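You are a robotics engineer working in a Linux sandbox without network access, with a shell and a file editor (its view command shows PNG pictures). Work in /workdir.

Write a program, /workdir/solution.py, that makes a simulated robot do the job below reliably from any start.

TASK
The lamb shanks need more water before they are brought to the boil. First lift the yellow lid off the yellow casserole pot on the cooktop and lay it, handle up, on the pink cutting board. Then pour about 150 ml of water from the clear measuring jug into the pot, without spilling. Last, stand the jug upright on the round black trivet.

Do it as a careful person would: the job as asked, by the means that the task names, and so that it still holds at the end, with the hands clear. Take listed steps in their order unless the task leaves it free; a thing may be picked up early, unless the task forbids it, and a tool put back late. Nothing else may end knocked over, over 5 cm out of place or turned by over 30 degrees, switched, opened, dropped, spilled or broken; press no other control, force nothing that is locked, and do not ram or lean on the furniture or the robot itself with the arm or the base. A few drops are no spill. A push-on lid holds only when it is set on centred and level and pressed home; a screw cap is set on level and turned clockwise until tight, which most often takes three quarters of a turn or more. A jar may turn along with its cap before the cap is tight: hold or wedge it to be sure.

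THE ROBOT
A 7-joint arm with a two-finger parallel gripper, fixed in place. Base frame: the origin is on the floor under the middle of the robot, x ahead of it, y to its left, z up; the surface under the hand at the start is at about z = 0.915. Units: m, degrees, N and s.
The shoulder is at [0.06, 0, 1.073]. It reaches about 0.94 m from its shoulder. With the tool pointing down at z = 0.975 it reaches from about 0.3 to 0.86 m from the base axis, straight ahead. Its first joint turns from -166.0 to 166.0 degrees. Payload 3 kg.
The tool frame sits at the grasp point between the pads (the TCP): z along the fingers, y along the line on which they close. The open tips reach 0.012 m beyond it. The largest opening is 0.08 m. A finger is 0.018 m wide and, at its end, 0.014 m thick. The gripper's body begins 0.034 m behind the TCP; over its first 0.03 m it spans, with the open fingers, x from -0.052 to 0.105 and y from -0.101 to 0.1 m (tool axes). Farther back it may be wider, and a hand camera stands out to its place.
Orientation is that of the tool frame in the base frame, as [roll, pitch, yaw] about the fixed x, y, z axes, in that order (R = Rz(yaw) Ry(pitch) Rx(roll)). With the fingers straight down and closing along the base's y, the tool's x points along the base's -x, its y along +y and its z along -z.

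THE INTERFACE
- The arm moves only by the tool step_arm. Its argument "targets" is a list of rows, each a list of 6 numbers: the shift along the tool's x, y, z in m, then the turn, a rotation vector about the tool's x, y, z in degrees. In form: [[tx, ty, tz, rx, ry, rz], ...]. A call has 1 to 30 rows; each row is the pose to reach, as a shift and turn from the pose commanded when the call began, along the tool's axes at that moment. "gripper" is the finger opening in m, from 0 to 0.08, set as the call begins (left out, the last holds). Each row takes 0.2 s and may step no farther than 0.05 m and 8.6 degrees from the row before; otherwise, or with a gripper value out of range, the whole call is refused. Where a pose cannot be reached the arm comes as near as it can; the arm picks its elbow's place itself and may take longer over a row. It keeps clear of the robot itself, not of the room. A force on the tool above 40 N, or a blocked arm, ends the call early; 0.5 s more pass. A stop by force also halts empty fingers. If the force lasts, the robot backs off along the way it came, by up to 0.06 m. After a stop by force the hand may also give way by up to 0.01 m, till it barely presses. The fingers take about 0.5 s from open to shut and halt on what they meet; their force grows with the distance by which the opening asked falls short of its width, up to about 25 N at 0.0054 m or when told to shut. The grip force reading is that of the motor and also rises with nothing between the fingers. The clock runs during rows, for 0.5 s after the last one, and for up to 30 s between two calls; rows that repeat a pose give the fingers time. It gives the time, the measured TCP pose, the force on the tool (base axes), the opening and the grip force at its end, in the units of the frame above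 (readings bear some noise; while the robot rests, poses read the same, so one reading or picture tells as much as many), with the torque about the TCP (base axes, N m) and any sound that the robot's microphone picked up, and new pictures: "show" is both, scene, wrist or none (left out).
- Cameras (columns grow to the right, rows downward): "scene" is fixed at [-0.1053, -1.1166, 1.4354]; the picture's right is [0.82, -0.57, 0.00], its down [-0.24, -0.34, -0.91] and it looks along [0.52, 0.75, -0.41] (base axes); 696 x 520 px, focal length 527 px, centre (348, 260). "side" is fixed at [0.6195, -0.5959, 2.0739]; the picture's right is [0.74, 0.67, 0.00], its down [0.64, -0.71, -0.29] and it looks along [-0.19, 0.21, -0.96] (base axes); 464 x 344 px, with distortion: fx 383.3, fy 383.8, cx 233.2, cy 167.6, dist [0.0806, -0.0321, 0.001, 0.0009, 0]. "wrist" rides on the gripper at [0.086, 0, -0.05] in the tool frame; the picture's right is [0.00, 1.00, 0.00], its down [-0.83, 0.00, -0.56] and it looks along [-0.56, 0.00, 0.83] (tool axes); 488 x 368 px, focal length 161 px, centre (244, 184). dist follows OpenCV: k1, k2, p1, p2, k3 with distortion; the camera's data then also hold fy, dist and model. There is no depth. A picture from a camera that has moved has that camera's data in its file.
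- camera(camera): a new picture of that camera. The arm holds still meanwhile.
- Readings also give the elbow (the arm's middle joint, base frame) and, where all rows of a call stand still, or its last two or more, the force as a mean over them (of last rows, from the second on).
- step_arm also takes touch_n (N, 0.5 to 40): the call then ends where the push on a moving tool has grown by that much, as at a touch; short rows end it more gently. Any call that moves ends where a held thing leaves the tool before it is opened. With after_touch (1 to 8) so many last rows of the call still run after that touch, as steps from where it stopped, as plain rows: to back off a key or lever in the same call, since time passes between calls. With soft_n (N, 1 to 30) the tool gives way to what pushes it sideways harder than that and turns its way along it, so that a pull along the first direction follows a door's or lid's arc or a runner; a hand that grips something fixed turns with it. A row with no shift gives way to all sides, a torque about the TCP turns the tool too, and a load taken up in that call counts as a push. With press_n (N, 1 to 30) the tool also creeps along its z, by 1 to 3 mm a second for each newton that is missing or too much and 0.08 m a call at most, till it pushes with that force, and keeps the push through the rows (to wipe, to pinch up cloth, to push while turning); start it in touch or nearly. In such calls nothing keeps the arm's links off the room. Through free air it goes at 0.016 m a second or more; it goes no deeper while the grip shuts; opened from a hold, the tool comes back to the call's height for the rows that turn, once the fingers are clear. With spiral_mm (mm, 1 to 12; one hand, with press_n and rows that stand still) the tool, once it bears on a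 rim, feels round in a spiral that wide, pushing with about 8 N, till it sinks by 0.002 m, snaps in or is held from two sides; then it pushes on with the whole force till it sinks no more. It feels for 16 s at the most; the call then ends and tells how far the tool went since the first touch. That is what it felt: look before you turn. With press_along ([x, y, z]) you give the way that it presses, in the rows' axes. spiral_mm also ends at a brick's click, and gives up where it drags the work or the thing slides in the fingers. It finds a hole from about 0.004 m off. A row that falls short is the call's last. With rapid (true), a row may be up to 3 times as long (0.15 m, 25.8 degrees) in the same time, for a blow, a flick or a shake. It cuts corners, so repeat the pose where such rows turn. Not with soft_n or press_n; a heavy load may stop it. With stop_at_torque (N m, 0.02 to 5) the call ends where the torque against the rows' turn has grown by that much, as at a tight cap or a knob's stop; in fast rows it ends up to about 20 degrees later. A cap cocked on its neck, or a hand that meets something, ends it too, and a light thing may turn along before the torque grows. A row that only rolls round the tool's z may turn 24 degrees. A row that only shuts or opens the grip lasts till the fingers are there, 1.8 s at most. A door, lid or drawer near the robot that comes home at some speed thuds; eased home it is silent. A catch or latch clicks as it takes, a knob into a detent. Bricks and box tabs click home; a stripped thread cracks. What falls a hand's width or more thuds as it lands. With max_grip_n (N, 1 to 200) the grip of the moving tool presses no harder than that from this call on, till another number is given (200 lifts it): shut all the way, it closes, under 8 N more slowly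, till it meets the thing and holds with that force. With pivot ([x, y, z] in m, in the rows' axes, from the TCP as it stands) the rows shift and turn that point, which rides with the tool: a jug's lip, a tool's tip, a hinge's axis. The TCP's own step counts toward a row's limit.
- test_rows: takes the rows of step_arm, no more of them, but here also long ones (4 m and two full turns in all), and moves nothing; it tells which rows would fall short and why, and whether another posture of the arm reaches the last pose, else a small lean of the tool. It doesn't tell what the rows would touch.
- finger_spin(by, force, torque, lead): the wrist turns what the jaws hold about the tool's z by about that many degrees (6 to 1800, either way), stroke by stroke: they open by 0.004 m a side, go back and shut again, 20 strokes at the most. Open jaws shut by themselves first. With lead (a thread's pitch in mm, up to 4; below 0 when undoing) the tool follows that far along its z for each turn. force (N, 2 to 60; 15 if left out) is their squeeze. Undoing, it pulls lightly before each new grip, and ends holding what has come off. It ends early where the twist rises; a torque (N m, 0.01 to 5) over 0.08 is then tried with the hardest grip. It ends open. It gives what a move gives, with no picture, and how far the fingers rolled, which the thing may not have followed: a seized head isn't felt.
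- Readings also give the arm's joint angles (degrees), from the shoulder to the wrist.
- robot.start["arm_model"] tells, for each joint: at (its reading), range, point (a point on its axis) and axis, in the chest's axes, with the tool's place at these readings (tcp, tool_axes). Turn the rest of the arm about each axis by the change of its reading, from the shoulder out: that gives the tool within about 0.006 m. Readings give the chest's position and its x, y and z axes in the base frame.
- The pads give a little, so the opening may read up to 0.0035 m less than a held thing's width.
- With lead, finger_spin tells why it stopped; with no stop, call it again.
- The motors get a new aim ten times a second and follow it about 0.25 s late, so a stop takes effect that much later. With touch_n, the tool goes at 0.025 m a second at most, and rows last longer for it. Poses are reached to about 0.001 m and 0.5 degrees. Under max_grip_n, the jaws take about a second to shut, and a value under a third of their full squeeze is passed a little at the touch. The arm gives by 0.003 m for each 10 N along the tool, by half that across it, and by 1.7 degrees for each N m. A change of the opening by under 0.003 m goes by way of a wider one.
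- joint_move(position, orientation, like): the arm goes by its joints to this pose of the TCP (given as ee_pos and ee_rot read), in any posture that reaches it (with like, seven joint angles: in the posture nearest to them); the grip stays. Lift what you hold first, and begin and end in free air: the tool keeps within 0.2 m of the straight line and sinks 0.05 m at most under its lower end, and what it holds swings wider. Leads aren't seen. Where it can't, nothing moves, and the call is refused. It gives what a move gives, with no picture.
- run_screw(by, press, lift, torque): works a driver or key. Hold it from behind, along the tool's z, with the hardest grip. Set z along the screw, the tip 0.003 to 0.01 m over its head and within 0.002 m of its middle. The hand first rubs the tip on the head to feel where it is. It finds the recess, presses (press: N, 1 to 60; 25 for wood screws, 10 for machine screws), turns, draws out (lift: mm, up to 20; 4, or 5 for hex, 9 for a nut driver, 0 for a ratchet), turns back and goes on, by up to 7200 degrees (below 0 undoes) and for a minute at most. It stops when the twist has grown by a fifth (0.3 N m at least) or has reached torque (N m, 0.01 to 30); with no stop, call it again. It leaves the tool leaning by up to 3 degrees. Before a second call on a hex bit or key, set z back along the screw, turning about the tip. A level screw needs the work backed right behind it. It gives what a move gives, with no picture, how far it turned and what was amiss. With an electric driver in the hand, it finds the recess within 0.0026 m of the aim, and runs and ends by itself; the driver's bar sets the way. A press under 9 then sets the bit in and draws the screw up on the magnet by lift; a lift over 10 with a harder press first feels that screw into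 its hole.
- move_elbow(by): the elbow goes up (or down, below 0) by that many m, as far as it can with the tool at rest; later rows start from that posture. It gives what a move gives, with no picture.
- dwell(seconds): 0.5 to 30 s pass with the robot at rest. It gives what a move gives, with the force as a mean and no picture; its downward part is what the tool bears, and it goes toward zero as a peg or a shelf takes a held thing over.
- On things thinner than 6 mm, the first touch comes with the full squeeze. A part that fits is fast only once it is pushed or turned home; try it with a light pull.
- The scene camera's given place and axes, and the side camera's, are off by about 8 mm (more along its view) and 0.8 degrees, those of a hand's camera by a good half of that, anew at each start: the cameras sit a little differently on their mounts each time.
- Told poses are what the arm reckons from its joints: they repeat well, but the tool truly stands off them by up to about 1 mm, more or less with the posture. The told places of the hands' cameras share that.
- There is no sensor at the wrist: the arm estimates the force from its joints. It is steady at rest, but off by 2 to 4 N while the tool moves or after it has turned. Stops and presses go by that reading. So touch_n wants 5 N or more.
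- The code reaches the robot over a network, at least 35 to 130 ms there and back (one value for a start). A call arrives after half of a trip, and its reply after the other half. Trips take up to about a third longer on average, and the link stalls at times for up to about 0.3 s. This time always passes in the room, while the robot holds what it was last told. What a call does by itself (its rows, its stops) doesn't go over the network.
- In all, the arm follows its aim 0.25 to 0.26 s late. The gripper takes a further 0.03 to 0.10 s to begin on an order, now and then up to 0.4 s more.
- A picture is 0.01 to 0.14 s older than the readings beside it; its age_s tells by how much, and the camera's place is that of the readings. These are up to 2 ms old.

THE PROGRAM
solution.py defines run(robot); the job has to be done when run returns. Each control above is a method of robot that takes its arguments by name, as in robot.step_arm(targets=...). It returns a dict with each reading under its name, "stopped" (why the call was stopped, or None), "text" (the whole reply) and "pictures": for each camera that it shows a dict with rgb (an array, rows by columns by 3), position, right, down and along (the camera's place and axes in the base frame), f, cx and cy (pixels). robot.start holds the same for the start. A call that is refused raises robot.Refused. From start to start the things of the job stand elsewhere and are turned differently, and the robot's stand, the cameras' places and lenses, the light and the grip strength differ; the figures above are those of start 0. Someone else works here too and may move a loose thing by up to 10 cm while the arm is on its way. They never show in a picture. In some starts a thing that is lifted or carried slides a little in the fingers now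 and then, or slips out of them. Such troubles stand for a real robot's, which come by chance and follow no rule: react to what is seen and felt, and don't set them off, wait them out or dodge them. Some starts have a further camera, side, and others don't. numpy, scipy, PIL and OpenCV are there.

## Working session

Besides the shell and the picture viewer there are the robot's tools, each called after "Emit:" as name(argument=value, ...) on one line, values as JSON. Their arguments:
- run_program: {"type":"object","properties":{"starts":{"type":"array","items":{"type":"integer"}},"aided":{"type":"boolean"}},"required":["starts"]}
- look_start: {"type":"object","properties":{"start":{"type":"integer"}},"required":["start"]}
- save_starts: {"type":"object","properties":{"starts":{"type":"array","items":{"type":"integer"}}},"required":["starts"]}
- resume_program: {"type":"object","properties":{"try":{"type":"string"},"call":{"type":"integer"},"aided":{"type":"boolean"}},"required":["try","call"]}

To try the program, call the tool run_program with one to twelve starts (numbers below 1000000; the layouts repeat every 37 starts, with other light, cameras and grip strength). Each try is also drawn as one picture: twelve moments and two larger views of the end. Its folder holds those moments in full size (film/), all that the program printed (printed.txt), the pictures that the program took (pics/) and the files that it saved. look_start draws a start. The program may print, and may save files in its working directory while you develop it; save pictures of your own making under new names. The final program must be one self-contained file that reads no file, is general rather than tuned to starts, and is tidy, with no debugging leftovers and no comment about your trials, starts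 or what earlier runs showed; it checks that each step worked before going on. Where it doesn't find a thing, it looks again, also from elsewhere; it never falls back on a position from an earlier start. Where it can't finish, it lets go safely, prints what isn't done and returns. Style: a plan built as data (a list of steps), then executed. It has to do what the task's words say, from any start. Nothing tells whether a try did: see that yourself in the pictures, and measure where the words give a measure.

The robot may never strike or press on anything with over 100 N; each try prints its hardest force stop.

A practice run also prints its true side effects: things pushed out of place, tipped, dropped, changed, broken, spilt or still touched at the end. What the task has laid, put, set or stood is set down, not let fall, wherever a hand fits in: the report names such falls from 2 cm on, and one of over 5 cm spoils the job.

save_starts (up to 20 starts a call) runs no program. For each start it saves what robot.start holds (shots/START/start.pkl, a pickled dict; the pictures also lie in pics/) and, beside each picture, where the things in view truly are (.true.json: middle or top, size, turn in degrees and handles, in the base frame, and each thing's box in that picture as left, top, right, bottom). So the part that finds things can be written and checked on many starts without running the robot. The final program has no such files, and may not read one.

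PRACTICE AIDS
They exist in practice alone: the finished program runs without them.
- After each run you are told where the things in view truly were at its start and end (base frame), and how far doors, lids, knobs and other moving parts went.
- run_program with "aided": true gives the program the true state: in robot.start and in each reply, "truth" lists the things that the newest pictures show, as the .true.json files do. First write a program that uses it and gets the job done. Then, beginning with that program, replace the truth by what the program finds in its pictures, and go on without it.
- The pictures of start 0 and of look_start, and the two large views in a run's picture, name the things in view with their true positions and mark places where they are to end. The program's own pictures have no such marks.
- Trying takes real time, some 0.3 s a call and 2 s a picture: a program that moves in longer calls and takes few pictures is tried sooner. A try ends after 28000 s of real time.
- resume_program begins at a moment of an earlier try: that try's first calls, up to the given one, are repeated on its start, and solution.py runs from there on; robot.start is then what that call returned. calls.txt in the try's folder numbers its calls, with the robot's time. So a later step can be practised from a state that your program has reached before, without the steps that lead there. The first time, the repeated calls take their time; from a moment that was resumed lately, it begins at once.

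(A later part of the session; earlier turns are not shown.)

View /tmp/m.png

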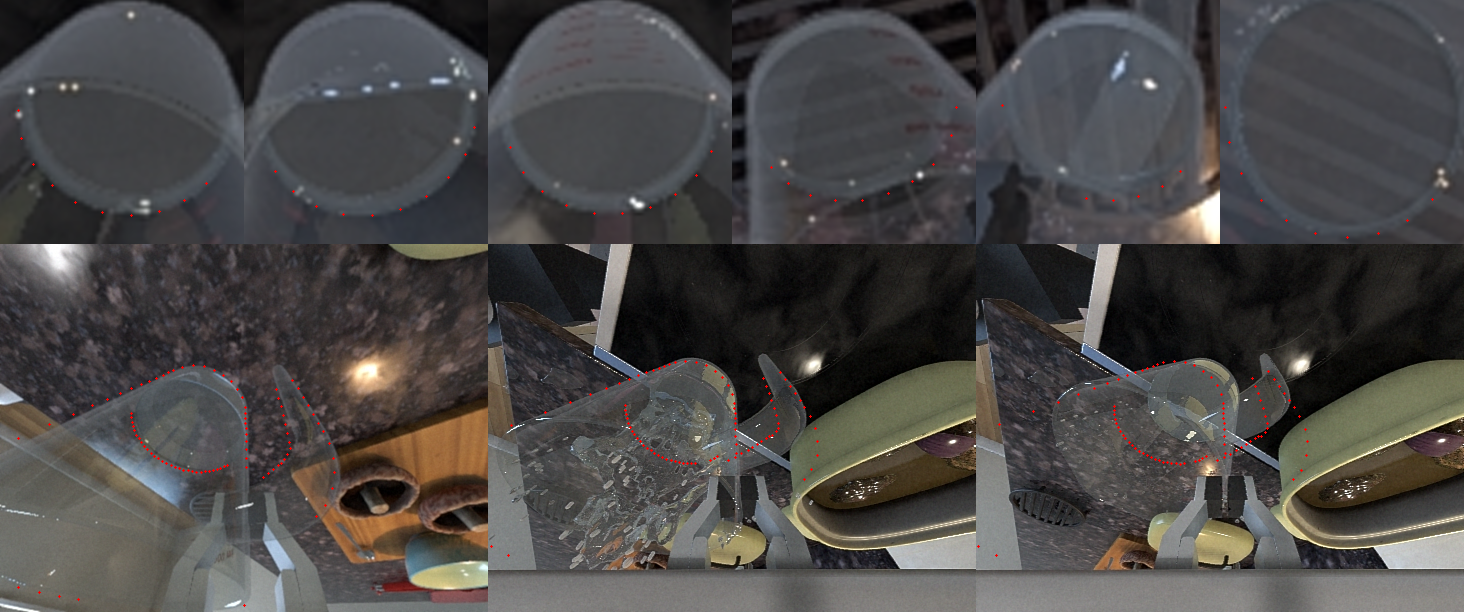

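```bash
cd /workdir/dev; wc -l p1.py p2.py p3.py p4.py; cat p4.py
```

```text
  233 p1.py
  311 p2.py
  155 p3.py
  438 p4.py
 1137 total
# ---------------------------------------------------------------- choosing grips, places and ways

def cheapest(choices):
    """The one of least cost among (cost, choice) pairs."""
    choices = list(choices)
    if not choices:
        raise Trouble("there is no place for it")
    return min(choices, key=score_of)[1]


def lid_places(board, room, failed):
    """Costs and poses of the lid on the board: near its middle, well borne and clear of other things."""
    offsets = np.arange(-0.04, 0.041, 0.01)
    for x, y, yaw in grid(offsets, offsets, range(0, 360, 10)):
        lid = board * level((x, y, LID_HEIGHT), yaw)
        rim = lid(LID_RIM)
        borne = np.flatnonzero((abs(board.inverse()(rim)[:, :2]) < BOARD_HALF - 0.006).all(1)) / len(rim)
        if np.hypot(x, y) < 0.043 and len(borne) > 2 and np.diff(np.r_[borne, borne[0] + 1]).max() < 0.4:
            gap = room.gap(rim).min()
            tried = sum(norm(other(LID_RIM) - rim[0]).min() < 0.015 for other in failed)
            yield (30 * np.hypot(x, y) + 5 / len(borne) + 2 * tried
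                   + 15 * max(0, 0.04 - gap) + 200 * max(0, 0.015 - gap)), lid


def lid_place(places, grip):
    return min(((cost + strain(lid * grip + 0.04 * UP), lid) for cost, lid in places), key=score_of)


def lid_grips(lid, places):
    """Costs of gripping the handle either way round, with the hand leaning along it."""
    for lean in range(-35, 31, 5):
        grip = downward(-0.0115 * UP, 0, lean)
        cost = lid_place(places, grip)[0] + max(0.04 * lean, -0.015 * lean)
        for way in (lid, lid * level((0, 0, 0), 180)):
            yield cost + strain(way * grip + 0.02 * UP), (way, grip)


def wall_grip(side):
    """A pinch of the jug's flared wall on one side of the handle, with the camera over the handle."""
    angle = 180 - 32 * side
    wall = Pose(0.0568 * heading(angle) + 0.117 * UP, turn(4 * heading(angle + 90)))
    return wall * downward((0, 0, 0), angle + 90 * side)


# Only the first of these keeps the wrist well inside its range while the jug is tilted.
POURING_GRIP, TURNING_GRIP = wall_grip(1), wall_grip(-1)


def jug_turns(jug, obstacles):
    """Costs of turning the jug on the spot so that both grips suit it and its handle stands free."""
    for angle in range(-170, 181, 10):
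        turned = jug * level((0, 0, 0), angle)
        crowding = sum(ramp(apart(turned(JUG_HANDLE[-1]), point), 0.22, 0.12) for point in obstacles)
        yield strain(turned * POURING_GRIP) + strain(turned * TURNING_GRIP) + 2 * crowding + 0.002 * abs(angle), turned


def jug_places(trivet, grip, tool):
    """Costs and poses of the jug on the trivet."""
    for offset, yaw in grid(np.arange(0, 0.036, 0.005), range(0, 360, 10)):
        jug = level(trivet.p - offset * heading(bearing(trivet.p)), yaw)
        twist = posture(jug * grip)[1] - posture(tool)[1]
        yield strain(jug * grip + 0.02 * UP) + 40 * offset + 0.002 * abs(twist), jug


def detours(start, goal, grip, obstacles):
    """Costs of tucking a swing in, so that the held thing passes the obstacles at a distance."""
    for tuck in np.arange(0, 0.25, 0.03):
        curve = swing(start, goal, grip, tuck)
        path = np.array([(curve(t) * grip.inverse()).p for t in np.linspace(0, 1, 25)])
        yield 0.01 * tuck + sum(ramp(apart(path, point), 0.29, 0) ** 2 for point in obstacles).sum(), tuck


def tilt_that_leaves(millilitres):
    """The jug's tilt at which that much water stays below its spout."""
    def held(tilt):
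        depth = np.arange(0.0005, JUG_HEIGHT - JUG_FLOOR, 0.001)
        chord = np.clip((JUG_SPOUT - depth / np.tan(np.radians(tilt))) / JUG_BORE, -1, 1)
        return 1e3 * JUG_BORE ** 2 * (np.arccos(chord) - chord * np.sqrt(1 - chord ** 2)).sum()

    return brentq(lambda tilt: held(tilt) - max(millilitres, 5), 1, 90)


def pouring(pot, tilt, back=0.0):
    """The jug tilted along the pot, its foot above the rim and its lip so far short of the middle."""
    side = bearing(pot.p)
    yaw = side + 180 + np.clip((pot.yaw - side) % 180, 45, 90) - 10 * ramp(apart(pot.p, SHOULDER), 0.72, 0.82)
    height = POT_HEIGHT + 0.025 + JUG_HEIGHT * np.cos(np.radians(tilt + 8))
    return level(pot.p - back * heading(side) + height * UP, yaw, tilt) * Pose(-JUG_LIP)


# ---------------------------------------------------------------- the job

AMOUNT, TOLERANCE = 150, 22
SURVEY_HEIGHT, LID_CARRY, JUG_CARRY = COUNTER + 0.405, COUNTER + 0.26, COUNTER + 0.048

# A finder's score must pass sure. The thing is looked at from that height and gaze, once for each twist.
Thing = namedtuple("Thing", "name finder sure height gaze twists")
LID = Thing("lid", find_lid, 0.33, 0.2, 30, (50, -40))
POT = Thing("pot", find_pot, 0.28, 0.38, 20, (-25, 25))
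JUG = Thing("jug", find_jug, 0.42, 0.29, 22, (-60, 60, 170))
BOARD = Thing("board", find_board, 0.4, 0.36, 20, (0, 40))
TRIVET = Thing("trivet", find_trivet, 0.52, 0.3, 20, (0,))


class Job:
    """What is known of the things, and the actions that the plan is made of."""

    def __init__(self, robot):
        self.arm, self.poses, self.views = Arm(robot), {}, []
        self.room, self.failed_places = None, []
        self.held, self.grip, self.first_grip, self.trail, self.regrips = None, None, None, [], Counter()
        self.full, self.water, self.pours = None, None, 0

    # Looking

    def spot(self, thing, colour, z):
        """A rough place from the fixed camera, or else from the hand camera in several places."""
        place = find_patch(self.arm.look("scene"), colour, z)
        for angle in bearing(self.arm.tool.p) + np.array([0, -30, -60, 30, 60]):
            if place is None:
                place = find_patch(self.arm.look_from(around(0.45, angle, SURVEY_HEIGHT), 0, 25), colour, z)
        if place is None:
            raise Trouble(f"the {thing.name} is not to be seen")
        self.poses[thing] = Pose(place)

    def sweep(self):
        """Views of the counter round the board, on to the side away from the pot."""
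        board = self.poses[BOARD].p
        away, far = np.sign(bearing(board) - bearing(self.poses[POT].p)), apart(board, SHOULDER)
        stations = [(0.5, -8, -30, 15), (0.36, 5, 40, 10), (0.5, 30, 100, 10),
                    (0.68, 25, 170, 5), (far - 0.1, 8, 140, 5), (far - 0.18, -4, 60, 20)]
        return [self.arm.look_from(around(distance, bearing(board) + away * angle, SURVEY_HEIGHT), twist, gaze)
                for distance, angle, twist, gaze in stations]

    def search(self, thing, views):
        """Takes the likeliest place of a thing in wide views."""
        middle, half = np.mean([view.pose.p for view in views], 0), 0.6
        if thing is POT:
            middle, half = self.poses[POT].p, 0.2
        self.poses[thing] = thing.finder(views, at_height(middle, COUNTER), half)[1]

    def locate(self, thing):
        """Measures a thing from close by. Where it isn't, searches the counter and looks from other sides."""
        for attempt, turned in enumerate((0, -20, 15, -35)):
            near = self.poses[thing].p
            self.views = [self.arm.look_at(near, thing.height, twist + turned, thing.gaze) for twist in thing.twists]
            score, pose = thing.finder(self.views, near, 0.15 if thing is POT else 0.26)
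            if score > thing.sure:
                self.poses[thing] = pose
                if apart(pose.p, near) < 0.07:
                    return pose
            elif attempt % 2 == 0:
                self.search(thing, self.sweep())
        raise Trouble(f"the {thing.name} is not to be seen")

    def has_moved(self, thing):
        """Whether the fixed camera shows the thing in a new place, which is then noted."""
        known = self.poses[thing]
        score, pose = thing.finder([self.arm.look("scene")], known.p, 0.13 if thing is POT else 0.28)
        turned = thing is BOARD and abs(wrap(2 * (pose.yaw - known.yaw))) > 30
        moved = score > thing.sure and (apart(pose.p, known.p) > 0.02 or turned)
        if moved:
            self.poses[thing] = pose
        return moved

    def shortfall(self):
        """The millilitres that have still to be poured."""
        return AMOUNT - (self.full - self.water)

    def gauge(self, views, jug):
        score, water = find_water(views, jug)
        if score > 0.25:
            self.water = water
            if not self.pours:
                self.full = water
        elif self.water is None:
            raise Trouble("the water line is not to be seen")

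    # Handling

    def in_hand(self):
        return self.arm.tool * self.grip.inverse()

    def holds(self):
        return 0.0012 < self.arm.opening < 0.027 or self.arm.load > 9

    def obstacles(self):
        return SHOULDER, self.poses[POT].p, self.poses[LID].p

    def take(self, thing, pose, grip, opening, fit, slack):
        """Grips a thing and lifts it free, after a last look to see that it is still there."""
        arm, goal = self.arm, pose * grip
        arm.unwind(30)
        arm.swing(within_reach(goal * Pose(-0.09 * UP)))
        arm.move(within_reach(goal * Pose(-0.055 * UP)), rest=2, gripper=opening)
        score, seen = fit([arm.look()], pose)
        if score < 0.6 * thing.sure or (abs(pose.inverse()(seen.p)) > slack).any():
            raise Trouble(f"the {thing.name} is no longer where it was")
        if arm.move(goal, 0.005, rest=1, touch_n=9) and norm(arm.tool.p - goal.p) > 0.005:
            raise Trouble("the fingers met something on the way")
        self.held, self.grip, self.first_grip, self.trail = thing, grip, grip, [pose]
        arm.fingers(0)
        arm.move(within_reach(goal + 0.048 * UP), 0.006, rest=2)
        self.check_grip()

    def check_grip(self, regrip=True):
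        """Notes how the thing sits in the fingers now, and asks for a fresh grip if it has slid far.

        A jug whose outline fits nowhere is taken to hang by the fingertips.
        """
        def filled_jug_edges(views, jug):
            return jug_edges(views, jug) + 2 * water_edges(views, jug, self.water)

        if not self.holds():
            raise Trouble(f"the {self.held.name} is not in the fingers")
        score, seen = find_slip(self.arm.look(), self.first_grip, lid_edges if self.held is LID else filled_jug_edges)
        if score < 0.3:
            seen = self.arm.tool * self.first_grip.inverse() + (-0.03 if self.held is JUG else 0) * UP
        slip = (seen * self.first_grip).inverse() * self.arm.tool
        extent = max(norm(slip.p) / 0.011, norm(rotvec(slip.R)) / 5)
        self.grip = self.first_grip * slip if extent > 0.6 else self.first_grip
        if extent > 1 and regrip and self.regrips[self.held] < 4:
            self.regrips[self.held] += 1
            raise Trouble(f"the {self.held.name} has slid in the fingers")

    def convey(self, pose):
        """Takes the held thing to a pose; the jug, which goes low, is kept away from the pot and the lid."""
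        goal, tuck = within_reach(pose * self.grip), 0
        if self.held is JUG and pose.tilt < 20 and self.in_hand().tilt < 20:
            tuck = cheapest(detours(self.arm.tool, goal, self.grip, self.obstacles()))
        self.arm.swing(goal, self.grip, tuck, 0.6)
        if not self.holds():
            raise Trouble(f"the {self.held.name} is not in the fingers")

    def carry(self, *poses):
        for pose in poses:
            self.trail.append(self.in_hand())
            self.convey(pose)

    def retrace(self, count):
        for _ in range(count):
            self.convey(self.trail[-1])
            self.trail.pop()

    def lower(self, pose):
        """Lowers the held thing till something bears it. Tells how far above the pose that was."""
        arm, goal, touch = self.arm, pose * self.grip, 14 if self.held is LID else 7
        way = divide(swing(arm.tool, goal + 0.025 * UP, self.grip), 0.005, 2)
        if not arm.follow(way, touch_n=touch):
            arm.move(goal + -0.04 * UP, 0.003, touch_n=touch)
        if arm.tool.p[2] > goal.p[2] + 0.005:
            arm.move(Pose(at_height(arm.tool.p, goal.p[2] - 0.04), arm.tool.R), 0.003, touch_n=touch)
        return arm.tool.p[2] - goal.p[2]

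    def release(self):
        self.poses[self.held] = self.in_hand()
        opening, self.held = 0.07 if self.held is LID else 0.03, None
        self.arm.fingers(opening)
        self.arm.withdraw()

    def put(self, pose):
        if self.lower(pose) > 0.025:
            raise Trouble(f"something is in the way of the {self.held.name}")
        self.release()

    def let_go(self):
        """Puts a held thing back the way it came, or else down where it is, and draws the hand away."""
        try:
            if self.held and self.holds():
                self.retrace(len(self.trail) - 1)
                self.put(self.trail[0])
        except Trouble as trouble:
            print(f"Could not put it back: {trouble}")
        try:
            if self.held:
                there = self.in_hand()
                below = level(at_height(there.p, COUNTER + LID_HEIGHT * (self.held is LID)), there.yaw)
                if self.holds():
                    self.lower(below)
                    self.release()
                else:
                    self.poses[self.held], self.held = below, None
            self.arm.move(within_reach(self.arm.tool + max(0, COUNTER + 0.23 - self.arm.tool.p[2]) * UP), 0.01)
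        except Trouble as trouble:
            print(f"Could not draw the hand away: {trouble}")

    # The steps

    def survey(self):
        self.spot(LID, "yellow", COUNTER + 0.13)
        self.spot(BOARD, "pink", BOARD_TOP)
        self.poses[POT] = Pose(at_height(self.poses[LID].p, COUNTER))
        scene, views = self.arm.look("scene"), self.sweep()
        middle = np.mean([view.pose.p for view in views], 0)
        self.arm.mounts = {"wrist": calibrate(views, middle), "scene": calibrate([scene], middle, views)}
        for thing in (JUG, TRIVET):
            self.search(thing, views)
        score, self.poses[BOARD] = find_board(views, self.poses[BOARD].p, 0.35)
        if score < 0.85:
            self.locate(BOARD)
            views = self.sweep()
        self.room = Room(views, self.poses[BOARD])

    def places_for_lid(self):
        return list(lid_places(self.poses[BOARD], self.room, self.failed_places))

    def pick_up_lid(self):
        lid, grip = cheapest(lid_grips(self.locate(LID), self.places_for_lid()))
        self.take(LID, lid, grip, 0.04, fit_lid, (0.02, 0.007, 0.008))

    def lay_lid(self):
        lid, board = self.in_hand(), self.poses[BOARD].p
        lane = min(apart(lid.p, SHOULDER), apart(board, SHOULDER), 0.7) - 0.08
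        self.carry(level(at_height(lid.p, LID_CARRY), lid.yaw),
                   level(around(lane, bearing(lid.p), LID_CARRY), lid.yaw))
        for _ in range(3):
            self.has_moved(BOARD)
            _, goal = lid_place(self.places_for_lid(), self.grip)
            self.carry(level(around(lane, bearing(goal.p), LID_CARRY), goal.yaw),
                       level(at_height(goal.p, LID_CARRY), goal.yaw))
            self.check_grip(regrip=False)
            if not self.has_moved(BOARD):
                self.failed_places.append(goal)
                return self.put(goal)
            self.retrace(1)
        raise Trouble("the board does not stay put")

    def check_lid(self):
        lid = self.locate(LID)
        offset = abs(self.poses[BOARD].inverse()(lid.p) - LID_HEIGHT * UP)
        if lid.tilt > 3.5 or (offset > np.r_[0.7 * BOARD_HALF, 0.007]).any():
            raise Trouble("it does not lie flat on the board")

    def find_pot_and_trivet(self):
        self.locate(POT)
        self.locate(TRIVET)

    def pick_up_jug(self):
        jug = self.locate(JUG)
        if strain(jug * POURING_GRIP) > 0.7 + strain(jug * TURNING_GRIP):
            self.take(JUG, jug, TURNING_GRIP, 0.028, fit_jug, 0.006)
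            turned = cheapest(jug_turns(jug, self.obstacles()))
            self.carry(turned + 0.04 * UP)
            self.put(turned)
            jug = self.locate(JUG)
        self.gauge(self.views, jug)
        self.take(JUG, jug, POURING_GRIP, 0.028, fit_jug, 0.006)

    def bring_over_pot(self, tilt):
        """Stops in front of the pot, where the jug can be stood if need be, then tilts it and moves in."""
        for _ in range(3):
            pot = self.poses[POT]
            stop = level(pot.p - 0.27 * heading(bearing(pot.p)), pouring(pot, 0).yaw)
            self.carry(level(at_height(stop.p, JUG_CARRY), stop.yaw))
            self.trail = [stop]
            self.check_grip()
            self.carry(pouring(pot, tilt, 0.24), pouring(pot, tilt))
            if not self.has_moved(POT):
                return pot
            self.retrace(2)
        raise Trouble("the pot does not stay put")

    def pour(self):
        if self.shortfall() < TOLERANCE:
            return
        first, last = tilt_that_leaves(self.full), tilt_that_leaves(self.full - AMOUNT) + 0.6 * self.pours
        pot = self.bring_over_pot(first - 6)
        tilts = np.r_[np.arange(first - 4, first, 2), np.arange(first, last, 0.5), [last] * 15,
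                      np.linspace(last, first - 6, 9)]
        way = [within_reach(pouring(pot, tilt) * self.grip) for tilt in tilts]
        if apart((way[2] * self.grip.inverse())(JUG_LIP), pot.p) > 0.06:
            raise Trouble("the pot is out of reach")
        self.pours, self.water = self.pours + 1, self.full - AMOUNT
        self.arm.follow(way)
        self.retrace(2)
        self.check_grip()
        self.gauge([self.arm.look()], self.in_hand())
        if self.shortfall() > 2 * TOLERANCE:
            raise Trouble("too little water has left the jug")

    def stand_jug(self):
        for _ in range(3):
            self.has_moved(TRIVET)
            goal = cheapest(jug_places(self.poses[TRIVET], self.grip, self.arm.tool))
            short = goal.p + 0.17 * unit(at_height(SHOULDER - goal.p, 0)) * ramp(apart(goal.p, SHOULDER), 0.35, 0.52)
            self.carry(level(at_height(short, JUG_CARRY), goal.yaw))
            self.check_grip(regrip=False)
            if not self.has_moved(TRIVET):
                self.carry(level(at_height(goal.p, JUG_CARRY), goal.yaw))
                if not self.has_moved(TRIVET):
                    return self.put(goal)
        raise Trouble("the trivet does not stay put")

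    def check_jug(self):
        jug = self.locate(JUG)
        self.gauge(self.views, jug)
        if apart(jug.p, self.poses[TRIVET].p) > 0.05 or abs(jug.p[2] - TRIVET_TOP) > 0.009:
            raise Trouble("it does not stand on the trivet")
        if self.shortfall() >= TOLERANCE:
            raise Trouble("too little water has left the jug")
        print(f"Poured about {AMOUNT - self.shortfall():.0f} ml.")

    def clear_away(self):
        self.arm.swing(viewpoint(around(0.42, bearing(self.arm.tool.p), SURVEY_HEIGHT), 60, 25))


# After trouble, the plan is taken up again so many steps back.
Step = namedtuple("Step", "aim action back")
PLAN = [
    Step("look over the counter", Job.survey, 0),
    Step("lift the lid off the pot", Job.pick_up_lid, 0),
    Step("lay the lid on the board", Job.lay_lid, 1),
    Step("make sure of the lid", Job.check_lid, 2),
    Step("find the open pot and the trivet", Job.find_pot_and_trivet, 0),
    Step("pick up the jug", Job.pick_up_jug, 0),
    Step("pour the water into the pot", Job.pour, 1),
    Step("stand the jug on the trivet", Job.stand_jug, 2),
    Step("make sure of the jug and the amount", Job.check_jug, 3),
    Step("take the hand clear", Job.clear_away, 0),
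]


def run(robot):
    job, index, setbacks = Job(robot), 0, Counter()
    while index < len(PLAN):
        step = PLAN[index]
        try:
            step.action(job)
            index += 1
        except Trouble as trouble:
            print(f"Could not {step.aim}: {trouble}")
            job.let_go()
            setbacks[step] += 1
            if setbacks[step] > 5:
                print("Not done:", "; ".join(left.aim for left in PLAN[index:]))
                return
            index -= step.back
    print("Done.")
```

```bash
cd /workdir/dev; cat p1.py p3.py
```

```text
"""Lay the casserole lid on the board, pour 150 ml into the pot, stand the jug on the trivet."""

from collections import Counter, namedtuple
from itertools import combinations

import cv2
import numpy as np
from scipy import ndimage
from scipy.interpolate import PchipInterpolator
from scipy.optimize import brentq, least_squares, minimize
from scipy.spatial.transform import Rotation

UP = np.array([0.0, 0.0, 1.0])
COUNTER = 0.915
SHOULDER = np.array([0.06, 0.0, 1.073])
WRIST_BEHIND, WRIST_ASIDE, FULL_STRETCH = 0.207, 0.088, 0.71
CAMERA_PLACE, CAMERA_SLANT = np.array([0.086, 0.0, -0.05]), 34.0


# ---------------------------------------------------------------- geometry

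def turn(vector):
    """Rotation matrix of a rotation vector in degrees."""
    return Rotation.from_rotvec(vector, degrees=True).as_matrix()


def rotvec(matrix):
    return Rotation.from_matrix(matrix).as_rotvec(degrees=True)


def heading(angle):
    angle = np.radians(angle)
    return np.stack([np.cos(angle), np.sin(angle), np.zeros_like(angle)], -1)


def azimuth(vector):
    return np.degrees(np.arctan2(vector[..., 1], vector[..., 0]))


def wrap(angle, low=-180):
    return (angle - low) % 360 + low


def norm(vector):
    return np.linalg.norm(vector, axis=-1)


def unit(vector):
    return vector / np.maximum(norm(vector), 1e-9)[..., None]


def at_height(point, z):
    return np.array([point[0], point[1], z])


def apart(a, b):
    """Distance on the ground plan."""
    return norm((a - b)[..., :2])


def ramp(value, low, high):
    return np.clip((value - low) / (high - low), 0, 1)


def grid(*axes):
    return np.stack(np.meshgrid(*axes, indexing="ij"), -1).reshape(-1, len(axes)).astype(float)


class Pose:
    """A place p and a rotation R."""

    def __init__(self, p=(0, 0, 0), R=np.eye(3)):
        self.p, self.R = np.array(p, float), R

    def __mul__(self, other):
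        return Pose(self(other.p), self.R @ other.R)

    def __call__(self, points):
        return np.asarray(points) @ self.R.T + self.p

    def __add__(self, shift):
        return Pose(self.p + shift, self.R)

    def inverse(self):
        return Pose(-self.p @ self.R, self.R.T)

    @property
    def yaw(self):
        return azimuth(self.R[:, 0])

    @property
    def tilt(self):
        return np.degrees(np.arccos(np.clip(self.R[2, 2], -1, 1)))


def level(point, yaw=0.0, pitch=0.0):
    return Pose(point, turn([0, 0, yaw]) @ turn([0, pitch, 0]))


def downward(point, yaw=0.0, lean=0.0):
    """Tool pose with the fingers down, the camera toward yaw and the hand leaning that way."""
    return level(point, yaw, lean) * Pose(R=np.diag([1.0, -1.0, -1.0]))


def oval(a, b, z, power=2.0, count=48):
    """Points round a level superellipse."""
    way = heading(np.arange(count) * 360 / count)
    radius = (abs(way[:, 0] / a) ** power + abs(way[:, 1] / b) ** power) ** (-1 / power)
    return way * radius[:, None] + z * UP


# ---------------------------------------------------------------- pictures

def blur(image, sigma):
    return cv2.GaussianBlur(image.astype(np.float32), (0, 0), sigma)


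def disc(radius):
    return cv2.getStructuringElement(cv2.MORPH_ELLIPSE, (2 * radius + 1, 2 * radius + 1))


def colour_cast(rgb):
    """The commonest tint of a picture's light, nearly grey parts."""
    pixels = rgb[::4, ::4].reshape(-1, 3) + 1.0
    weight = (pixels.min(1) > 70) & (pixels.max(1) < 245)
    tints, cast = np.log(pixels / pixels[:, 1:2]), np.zeros(3)
    for spread in (0.25, 0.15, 0.1, 0.07, 0.07):
        near = weight * np.exp(-0.5 * (norm(tints - cast) / spread) ** 2)
        cast = near @ tints / (near.sum() + 1)
    return np.exp(cast)


class View:
    """A picture, its camera corrected by the mount's error, and layers made from it."""

    def __init__(self, picture, mount=np.zeros(6), cast=1.0, tool=None, opening=0.0):
        self.picture, self.tool, self.opening = picture, tool, opening
        self.centre = np.array([picture["cx"], picture["cy"]]) - 0.5
        self.rgb = (picture["rgb"] / cast).astype(np.float32)
        self.correct(mount)
        red, green, blue = cv2.split(blur(self.rgb, 0.7) + 5)
        r, b = np.log(red / green), np.log(blue / green)
        self.layers = {
            "grey": self.rgb.mean(2),
            "yellow": ramp(-b - 1.3 * r, 0.06, 0.2) * ramp(-b, 0.04, 0.14) * ramp(green, 45, 100),
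            "pink": ramp(r + b, 0.26, 0.44) * ramp(b, -0.02, 0.06) * ramp(red, 70, 130),
            "enamel": self.rgb @ np.float32([-0.5, 1.5, -1.0]),
            "veil": self.rgb @ np.float32([-0.79, 0.85, 0.15]),
            "aqua": self.rgb @ np.float32([-1.0, 0.85, 0.15]),
            "clear": self.clear_of_hand(),
        }

    def correct(self, mount):
        axes = np.column_stack([self.picture[key] for key in ("right", "down", "along")])
        self.pose = Pose(self.picture["position"], axes) * Pose(mount[:3], turn(mount[3:]))

    def clear_of_hand(self):
        mask = np.ones(self.rgb.shape[:2], np.float32)
        if self.tool is not None:
            finger = np.r_[grid((-0.014, 0.014), (-0.004, 0.019), (0.016,)),
                           grid((-0.016, 0.016), (0.0, 0.05), (-0.04,))] + [0, self.opening / 2, 0]
            body = grid((0.03,), (-0.5, 0.5), (-0.036, -0.06))
            for part in (finger, finger * [1, -1, 1], body):
                corners = self.project(self.tool(part)).astype(np.int32)
                cv2.fillConvexPoly(mask, cv2.convexHull(corners), 0)
        return mask

    def project(self, points):
        local = (points - self.pose.p) @ self.pose.R
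        return local[..., :2] / np.maximum(local[..., 2:], 1e-3) * self.picture["f"] + self.centre

    def onto(self, pixels, z):
        """Where the pixels' rays meet the level plane at z."""
        rays = np.c_[(pixels - self.centre) / self.picture["f"], np.ones(len(pixels))] @ self.pose.R.T
        return self.pose.p + rays * (z - self.pose.p[2]) / np.minimum(rays[:, 2:], -1e-3)

    def smooth(self, layer, sigma):
        if (layer, sigma) not in self.layers:
            self.layers[layer, sigma] = blur(self.layers[layer], sigma)
        return self.layers[layer, sigma]

    def read(self, layer, points):
        return sample(self.layers[layer], self.project(points))


def sample(image, pixels):
    """Values of an image at any array of pixels; zero outside it."""
    flat = pixels.reshape(-1, 2).astype(np.float32)
    table = np.pad(flat, ((0, 1024 - len(flat) % 1024), (0, 0))).reshape(-1, 1024, 2)
    values = cv2.remap(image, table, None, cv2.INTER_LINEAR).reshape(-1, *image.shape[2:])
    return values[:len(flat)].reshape(pixels.shape[:-1] + image.shape[2:])


def ground(centre, half, step, z=COUNTER):
    """A square map of points on a level plane."""
    line = np.arange(-half, half + step / 2, step)
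    return (grid(line, line, [0]) + at_height(centre, z)).reshape(len(line), len(line), 3)


def landmarks(view, centre):
    """Points of the counter's grain round a centre, and how each of them looks."""
    plane = ground(centre, 0.5, 0.002)
    grey = view.read("grey", plane).clip(0, 255).astype(np.uint8)
    usable = cv2.erode(np.uint8((view.read("clear", plane) > 0.9) & (grey < 150)), disc(5))
    keys, looks = cv2.SIFT_create(2000, contrastThreshold=0.01).detectAndCompute(grey, usable)
    return np.array([plane[0, 0] + 0.002 * np.array([k.pt[1] - 0.25, k.pt[0] - 0.25, 0]) for k in keys]), looks


def calibrate(views, centre, settled=()):
    """Corrects one camera's views so that they agree on the counter's grain. Gives its mount's error."""
    marks, pairs = [(view, *landmarks(view, centre)) for view in (*views, *settled)], []
    for (one, here, looks), (other, there, other_looks) in combinations(marks, 2):
        if one in views and min(len(here), len(there)) > 10:
            matches = cv2.BFMatcher(cv2.NORM_L2, True).match(looks, other_looks)
            a, b, unlike = np.array([(m.queryIdx, m.trainIdx, m.distance) for m in matches], int).T
            good = (unlike < 200) & (apart(here[a], there[b]) < (0.03 if other in views else 0.08))
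            if good.sum() > 8:
                pairs.append((one, one.project(here[a[good]]), other, other.project(there[b[good]])))

    def misfit(mount):
        for view in views:
            view.correct(mount)
        gaps = [(one.project(other.onto(b, COUNTER)) - a).ravel() for one, a, other, b in pairs]
        return np.concatenate(gaps + [mount / spread])

    spread = np.array([0.005] * 3 + [0.5] * 3)
    mount = least_squares(misfit, np.zeros(6), loss="soft_l1", f_scale=0.5, x_scale=spread).x
    for view in views:
        view.correct(mount)
        view.layers["clear"] = view.clear_of_hand()
    return mount


# ---------------------------------------------------------------- the arm

class Trouble(Exception):
    """A step did not work out."""


def posture(tool):
    """The wrist's distance from the shoulder, and the last joint's twist from mid range."""
    shoulder = tool.inverse()(SHOULDER) + [0, 0, WRIST_BEHIND]
    return np.hypot(norm(shoulder[:2]) - WRIST_ASIDE, shoulder[2]), wrap(azimuth(shoulder) - 45)


def strain(tool):
    """A cost that grows toward the limits of reach and twist, and steeply beyond them."""
    stretch, twist = posture(tool)
    return (30 * max(0, stretch - FULL_STRETCH + 0.03) + 2000 * max(0, stretch - FULL_STRETCH)
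            + 0.03 * max(0, abs(twist) - 125) + max(0, abs(twist) - 152))


def bearing(point):
    return azimuth(point - SHOULDER)


def around(distance, angle, z):
    """The point at that distance and bearing from the shoulder."""
    return at_height(SHOULDER + distance * heading(angle), z)


def within_reach(tool):
    """The pose, drawn toward the shoulder as far as need be."""
    inward = -0.002 * heading(bearing(tool.p))
    for _ in range(200):
        if posture(tool)[0] <= FULL_STRETCH:
            break
        tool = tool + inward
    return tool


def divide(curve, step, step_degrees):
    """Poses along curve(t), for t up to 1, that lie no farther apart than the steps."""
    times = np.linspace(0, 1, 21)
    poses = [curve(t) for t in times]
    rows = np.cumsum([0] + [max(norm(b.p - a.p) / step, norm(rotvec(a.R.T @ b.R)) / step_degrees, 1e-6)
                            for a, b in zip(poses, poses[1:])])
    return [curve(t) for t in np.interp(np.linspace(0, rows[-1], int(rows[-1]) + 2), rows, times)[1:]]


def straight(start, goal):
    spin = rotvec(start.R.T @ goal.R)
    return lambda t: Pose(start.p + t * (goal.p - start.p), start.R @ turn(t * spin))


def swing(start, goal, grip, tuck=0.0):
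    """A curve round the shoulder, drawn in midway by tuck, that keeps the last joint in range."""
    def polar(tool):
        thing = tool * grip.inverse()
        side, tilt = bearing(thing.p), unit(np.cross(UP, thing.R[:, 2])) * thing.tilt
        yaw = azimuth(turn(-tilt) @ thing.R[:, 0])
        return np.r_[apart(thing.p, SHOULDER), side, thing.p[2], turn(-side * UP) @ tilt, yaw - side]

    def curve(t):
        x = first + t * (last - first)
        place = around(x[0] - 4 * tuck * t * (1 - t), x[1], x[2])
        return within_reach(Pose(place, turn(x[1] * UP) @ turn(x[3:6]) @ turn(x[6] * UP)) * grip)

    first, last = polar(start), polar(goal)
    twist = posture(goal)[1] - posture(start)[1]
    last[6] = first[6] + twist + wrap(last[6] - first[6] - twist)
    return curve


def viewpoint(eye, twist, gaze):
    """Tool pose with the hand camera at eye, looking gaze degrees from straight down.

    With no twist it looks away from the robot.
    """
    tool = downward(eye, bearing(eye) + 180 + twist, gaze - CAMERA_SLANT)
    return within_reach(tool * Pose(-CAMERA_PLACE))


class Arm:
    """The robot's controls, in terms of poses in the base frame."""

    def __init__(self, robot):
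        self.robot, self.mounts = robot, {"wrist": np.zeros(6), "scene": np.zeros(6)}
        self.casts = {name: colour_cast(robot.camera(camera=name)["pictures"][name]["rgb"]) for name in self.mounts}
        self.note(robot.start)

    def note(self, reply):
        self.reply, self.opening = reply, reply["width"]
        self.tool = Pose(reply["ee_pos"], Rotation.from_euler("xyz", reply["ee_rot"], degrees=True).as_matrix())
        self.load = -reply.get("mean force", reply["wrist_force"])[2]

    def call(self, control, **arguments):
        try:
            self.note(getattr(self.robot, control)(**arguments))
        except self.robot.Refused as refusal:
            raise Trouble(str(refusal)) from refusal

    def follow(self, poses, **options):
        """Goes through the poses. Tells whether a touch that was asked for ended the way."""
        for first in range(0, len(poses), 30):
            shifts = [self.tool.inverse() * pose for pose in poses[first:first + 30]]
            rows = [np.r_[shift.p, rotvec(shift.R)].tolist() for shift in shifts]
            self.call("step_arm", targets=rows, **options)
            stop = self.reply["stopped"]
            if stop and "touch_n" in options and "force" in stop:
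                return True
            if stop or any(key.startswith("out of reach") for key in self.reply):
                raise Trouble(stop or "a pose is out of reach")
        return False

    def move(self, goal, step=0.02, step_degrees=4, rest=0, **options):
        poses = divide(straight(self.tool, goal), step, step_degrees)
        return self.follow(poses + poses[-1:] * rest, **options)

    def swing(self, goal, grip=downward((0, 0, 0)), tuck=0.0, speed=1.0, **options):
        poses = divide(swing(self.tool, goal, grip, tuck), 0.04 * speed, 7.5 * speed)
        self.follow(poses + poses[-1:] * 2, **options)

    def unwind(self, limit):
        """Undoes, high above the counter, a twist of the first and third joints against each other."""
        joints, side = self.reply["joint angles"], bearing(self.tool.p)
        if abs(joints[2]) > limit:
            twist = np.clip(posture(self.tool)[1], -90, 90)
            self.swing(downward(around(0.47, side, COUNTER + 0.34), side + 225 + twist))
            like = [float(side), 0, 0, *self.reply["joint angles"][3:]]
            self.call("joint_move", position=self.reply["ee_pos"], orientation=self.reply["ee_rot"], like=like)

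    def fingers(self, opening):
        self.follow([self.tool] * 3, gripper=opening)

    def withdraw(self):
        """Draws the fingers back, leaning toward the shoulder if reach is short."""
        goal = self.tool * Pose(-0.055 * UP)
        for _ in range(15):
            if posture(goal)[0] > FULL_STRETCH:
                goal = Pose(goal.p, turn(heading(bearing(goal.p) - 90)) @ goal.R)
        self.move(goal, 0.01)

    def look(self, camera="wrist"):
        picture = self.robot.camera(camera=camera)["pictures"][camera]
        tool = self.tool if camera == "wrist" else None
        return View(picture, self.mounts[camera], self.casts[camera], tool, self.opening)

    def look_from(self, eye, twist, gaze):
        self.unwind(110)
        self.swing(viewpoint(eye, twist, gaze), gripper=0.08)
        return self.look()

    def look_at(self, point, height, twist, gaze):
        back = height * np.tan(np.radians(gaze)) * heading(bearing(point) + 180 + twist)
        return self.look_from(point + back + height * UP, twist, gaze)
```

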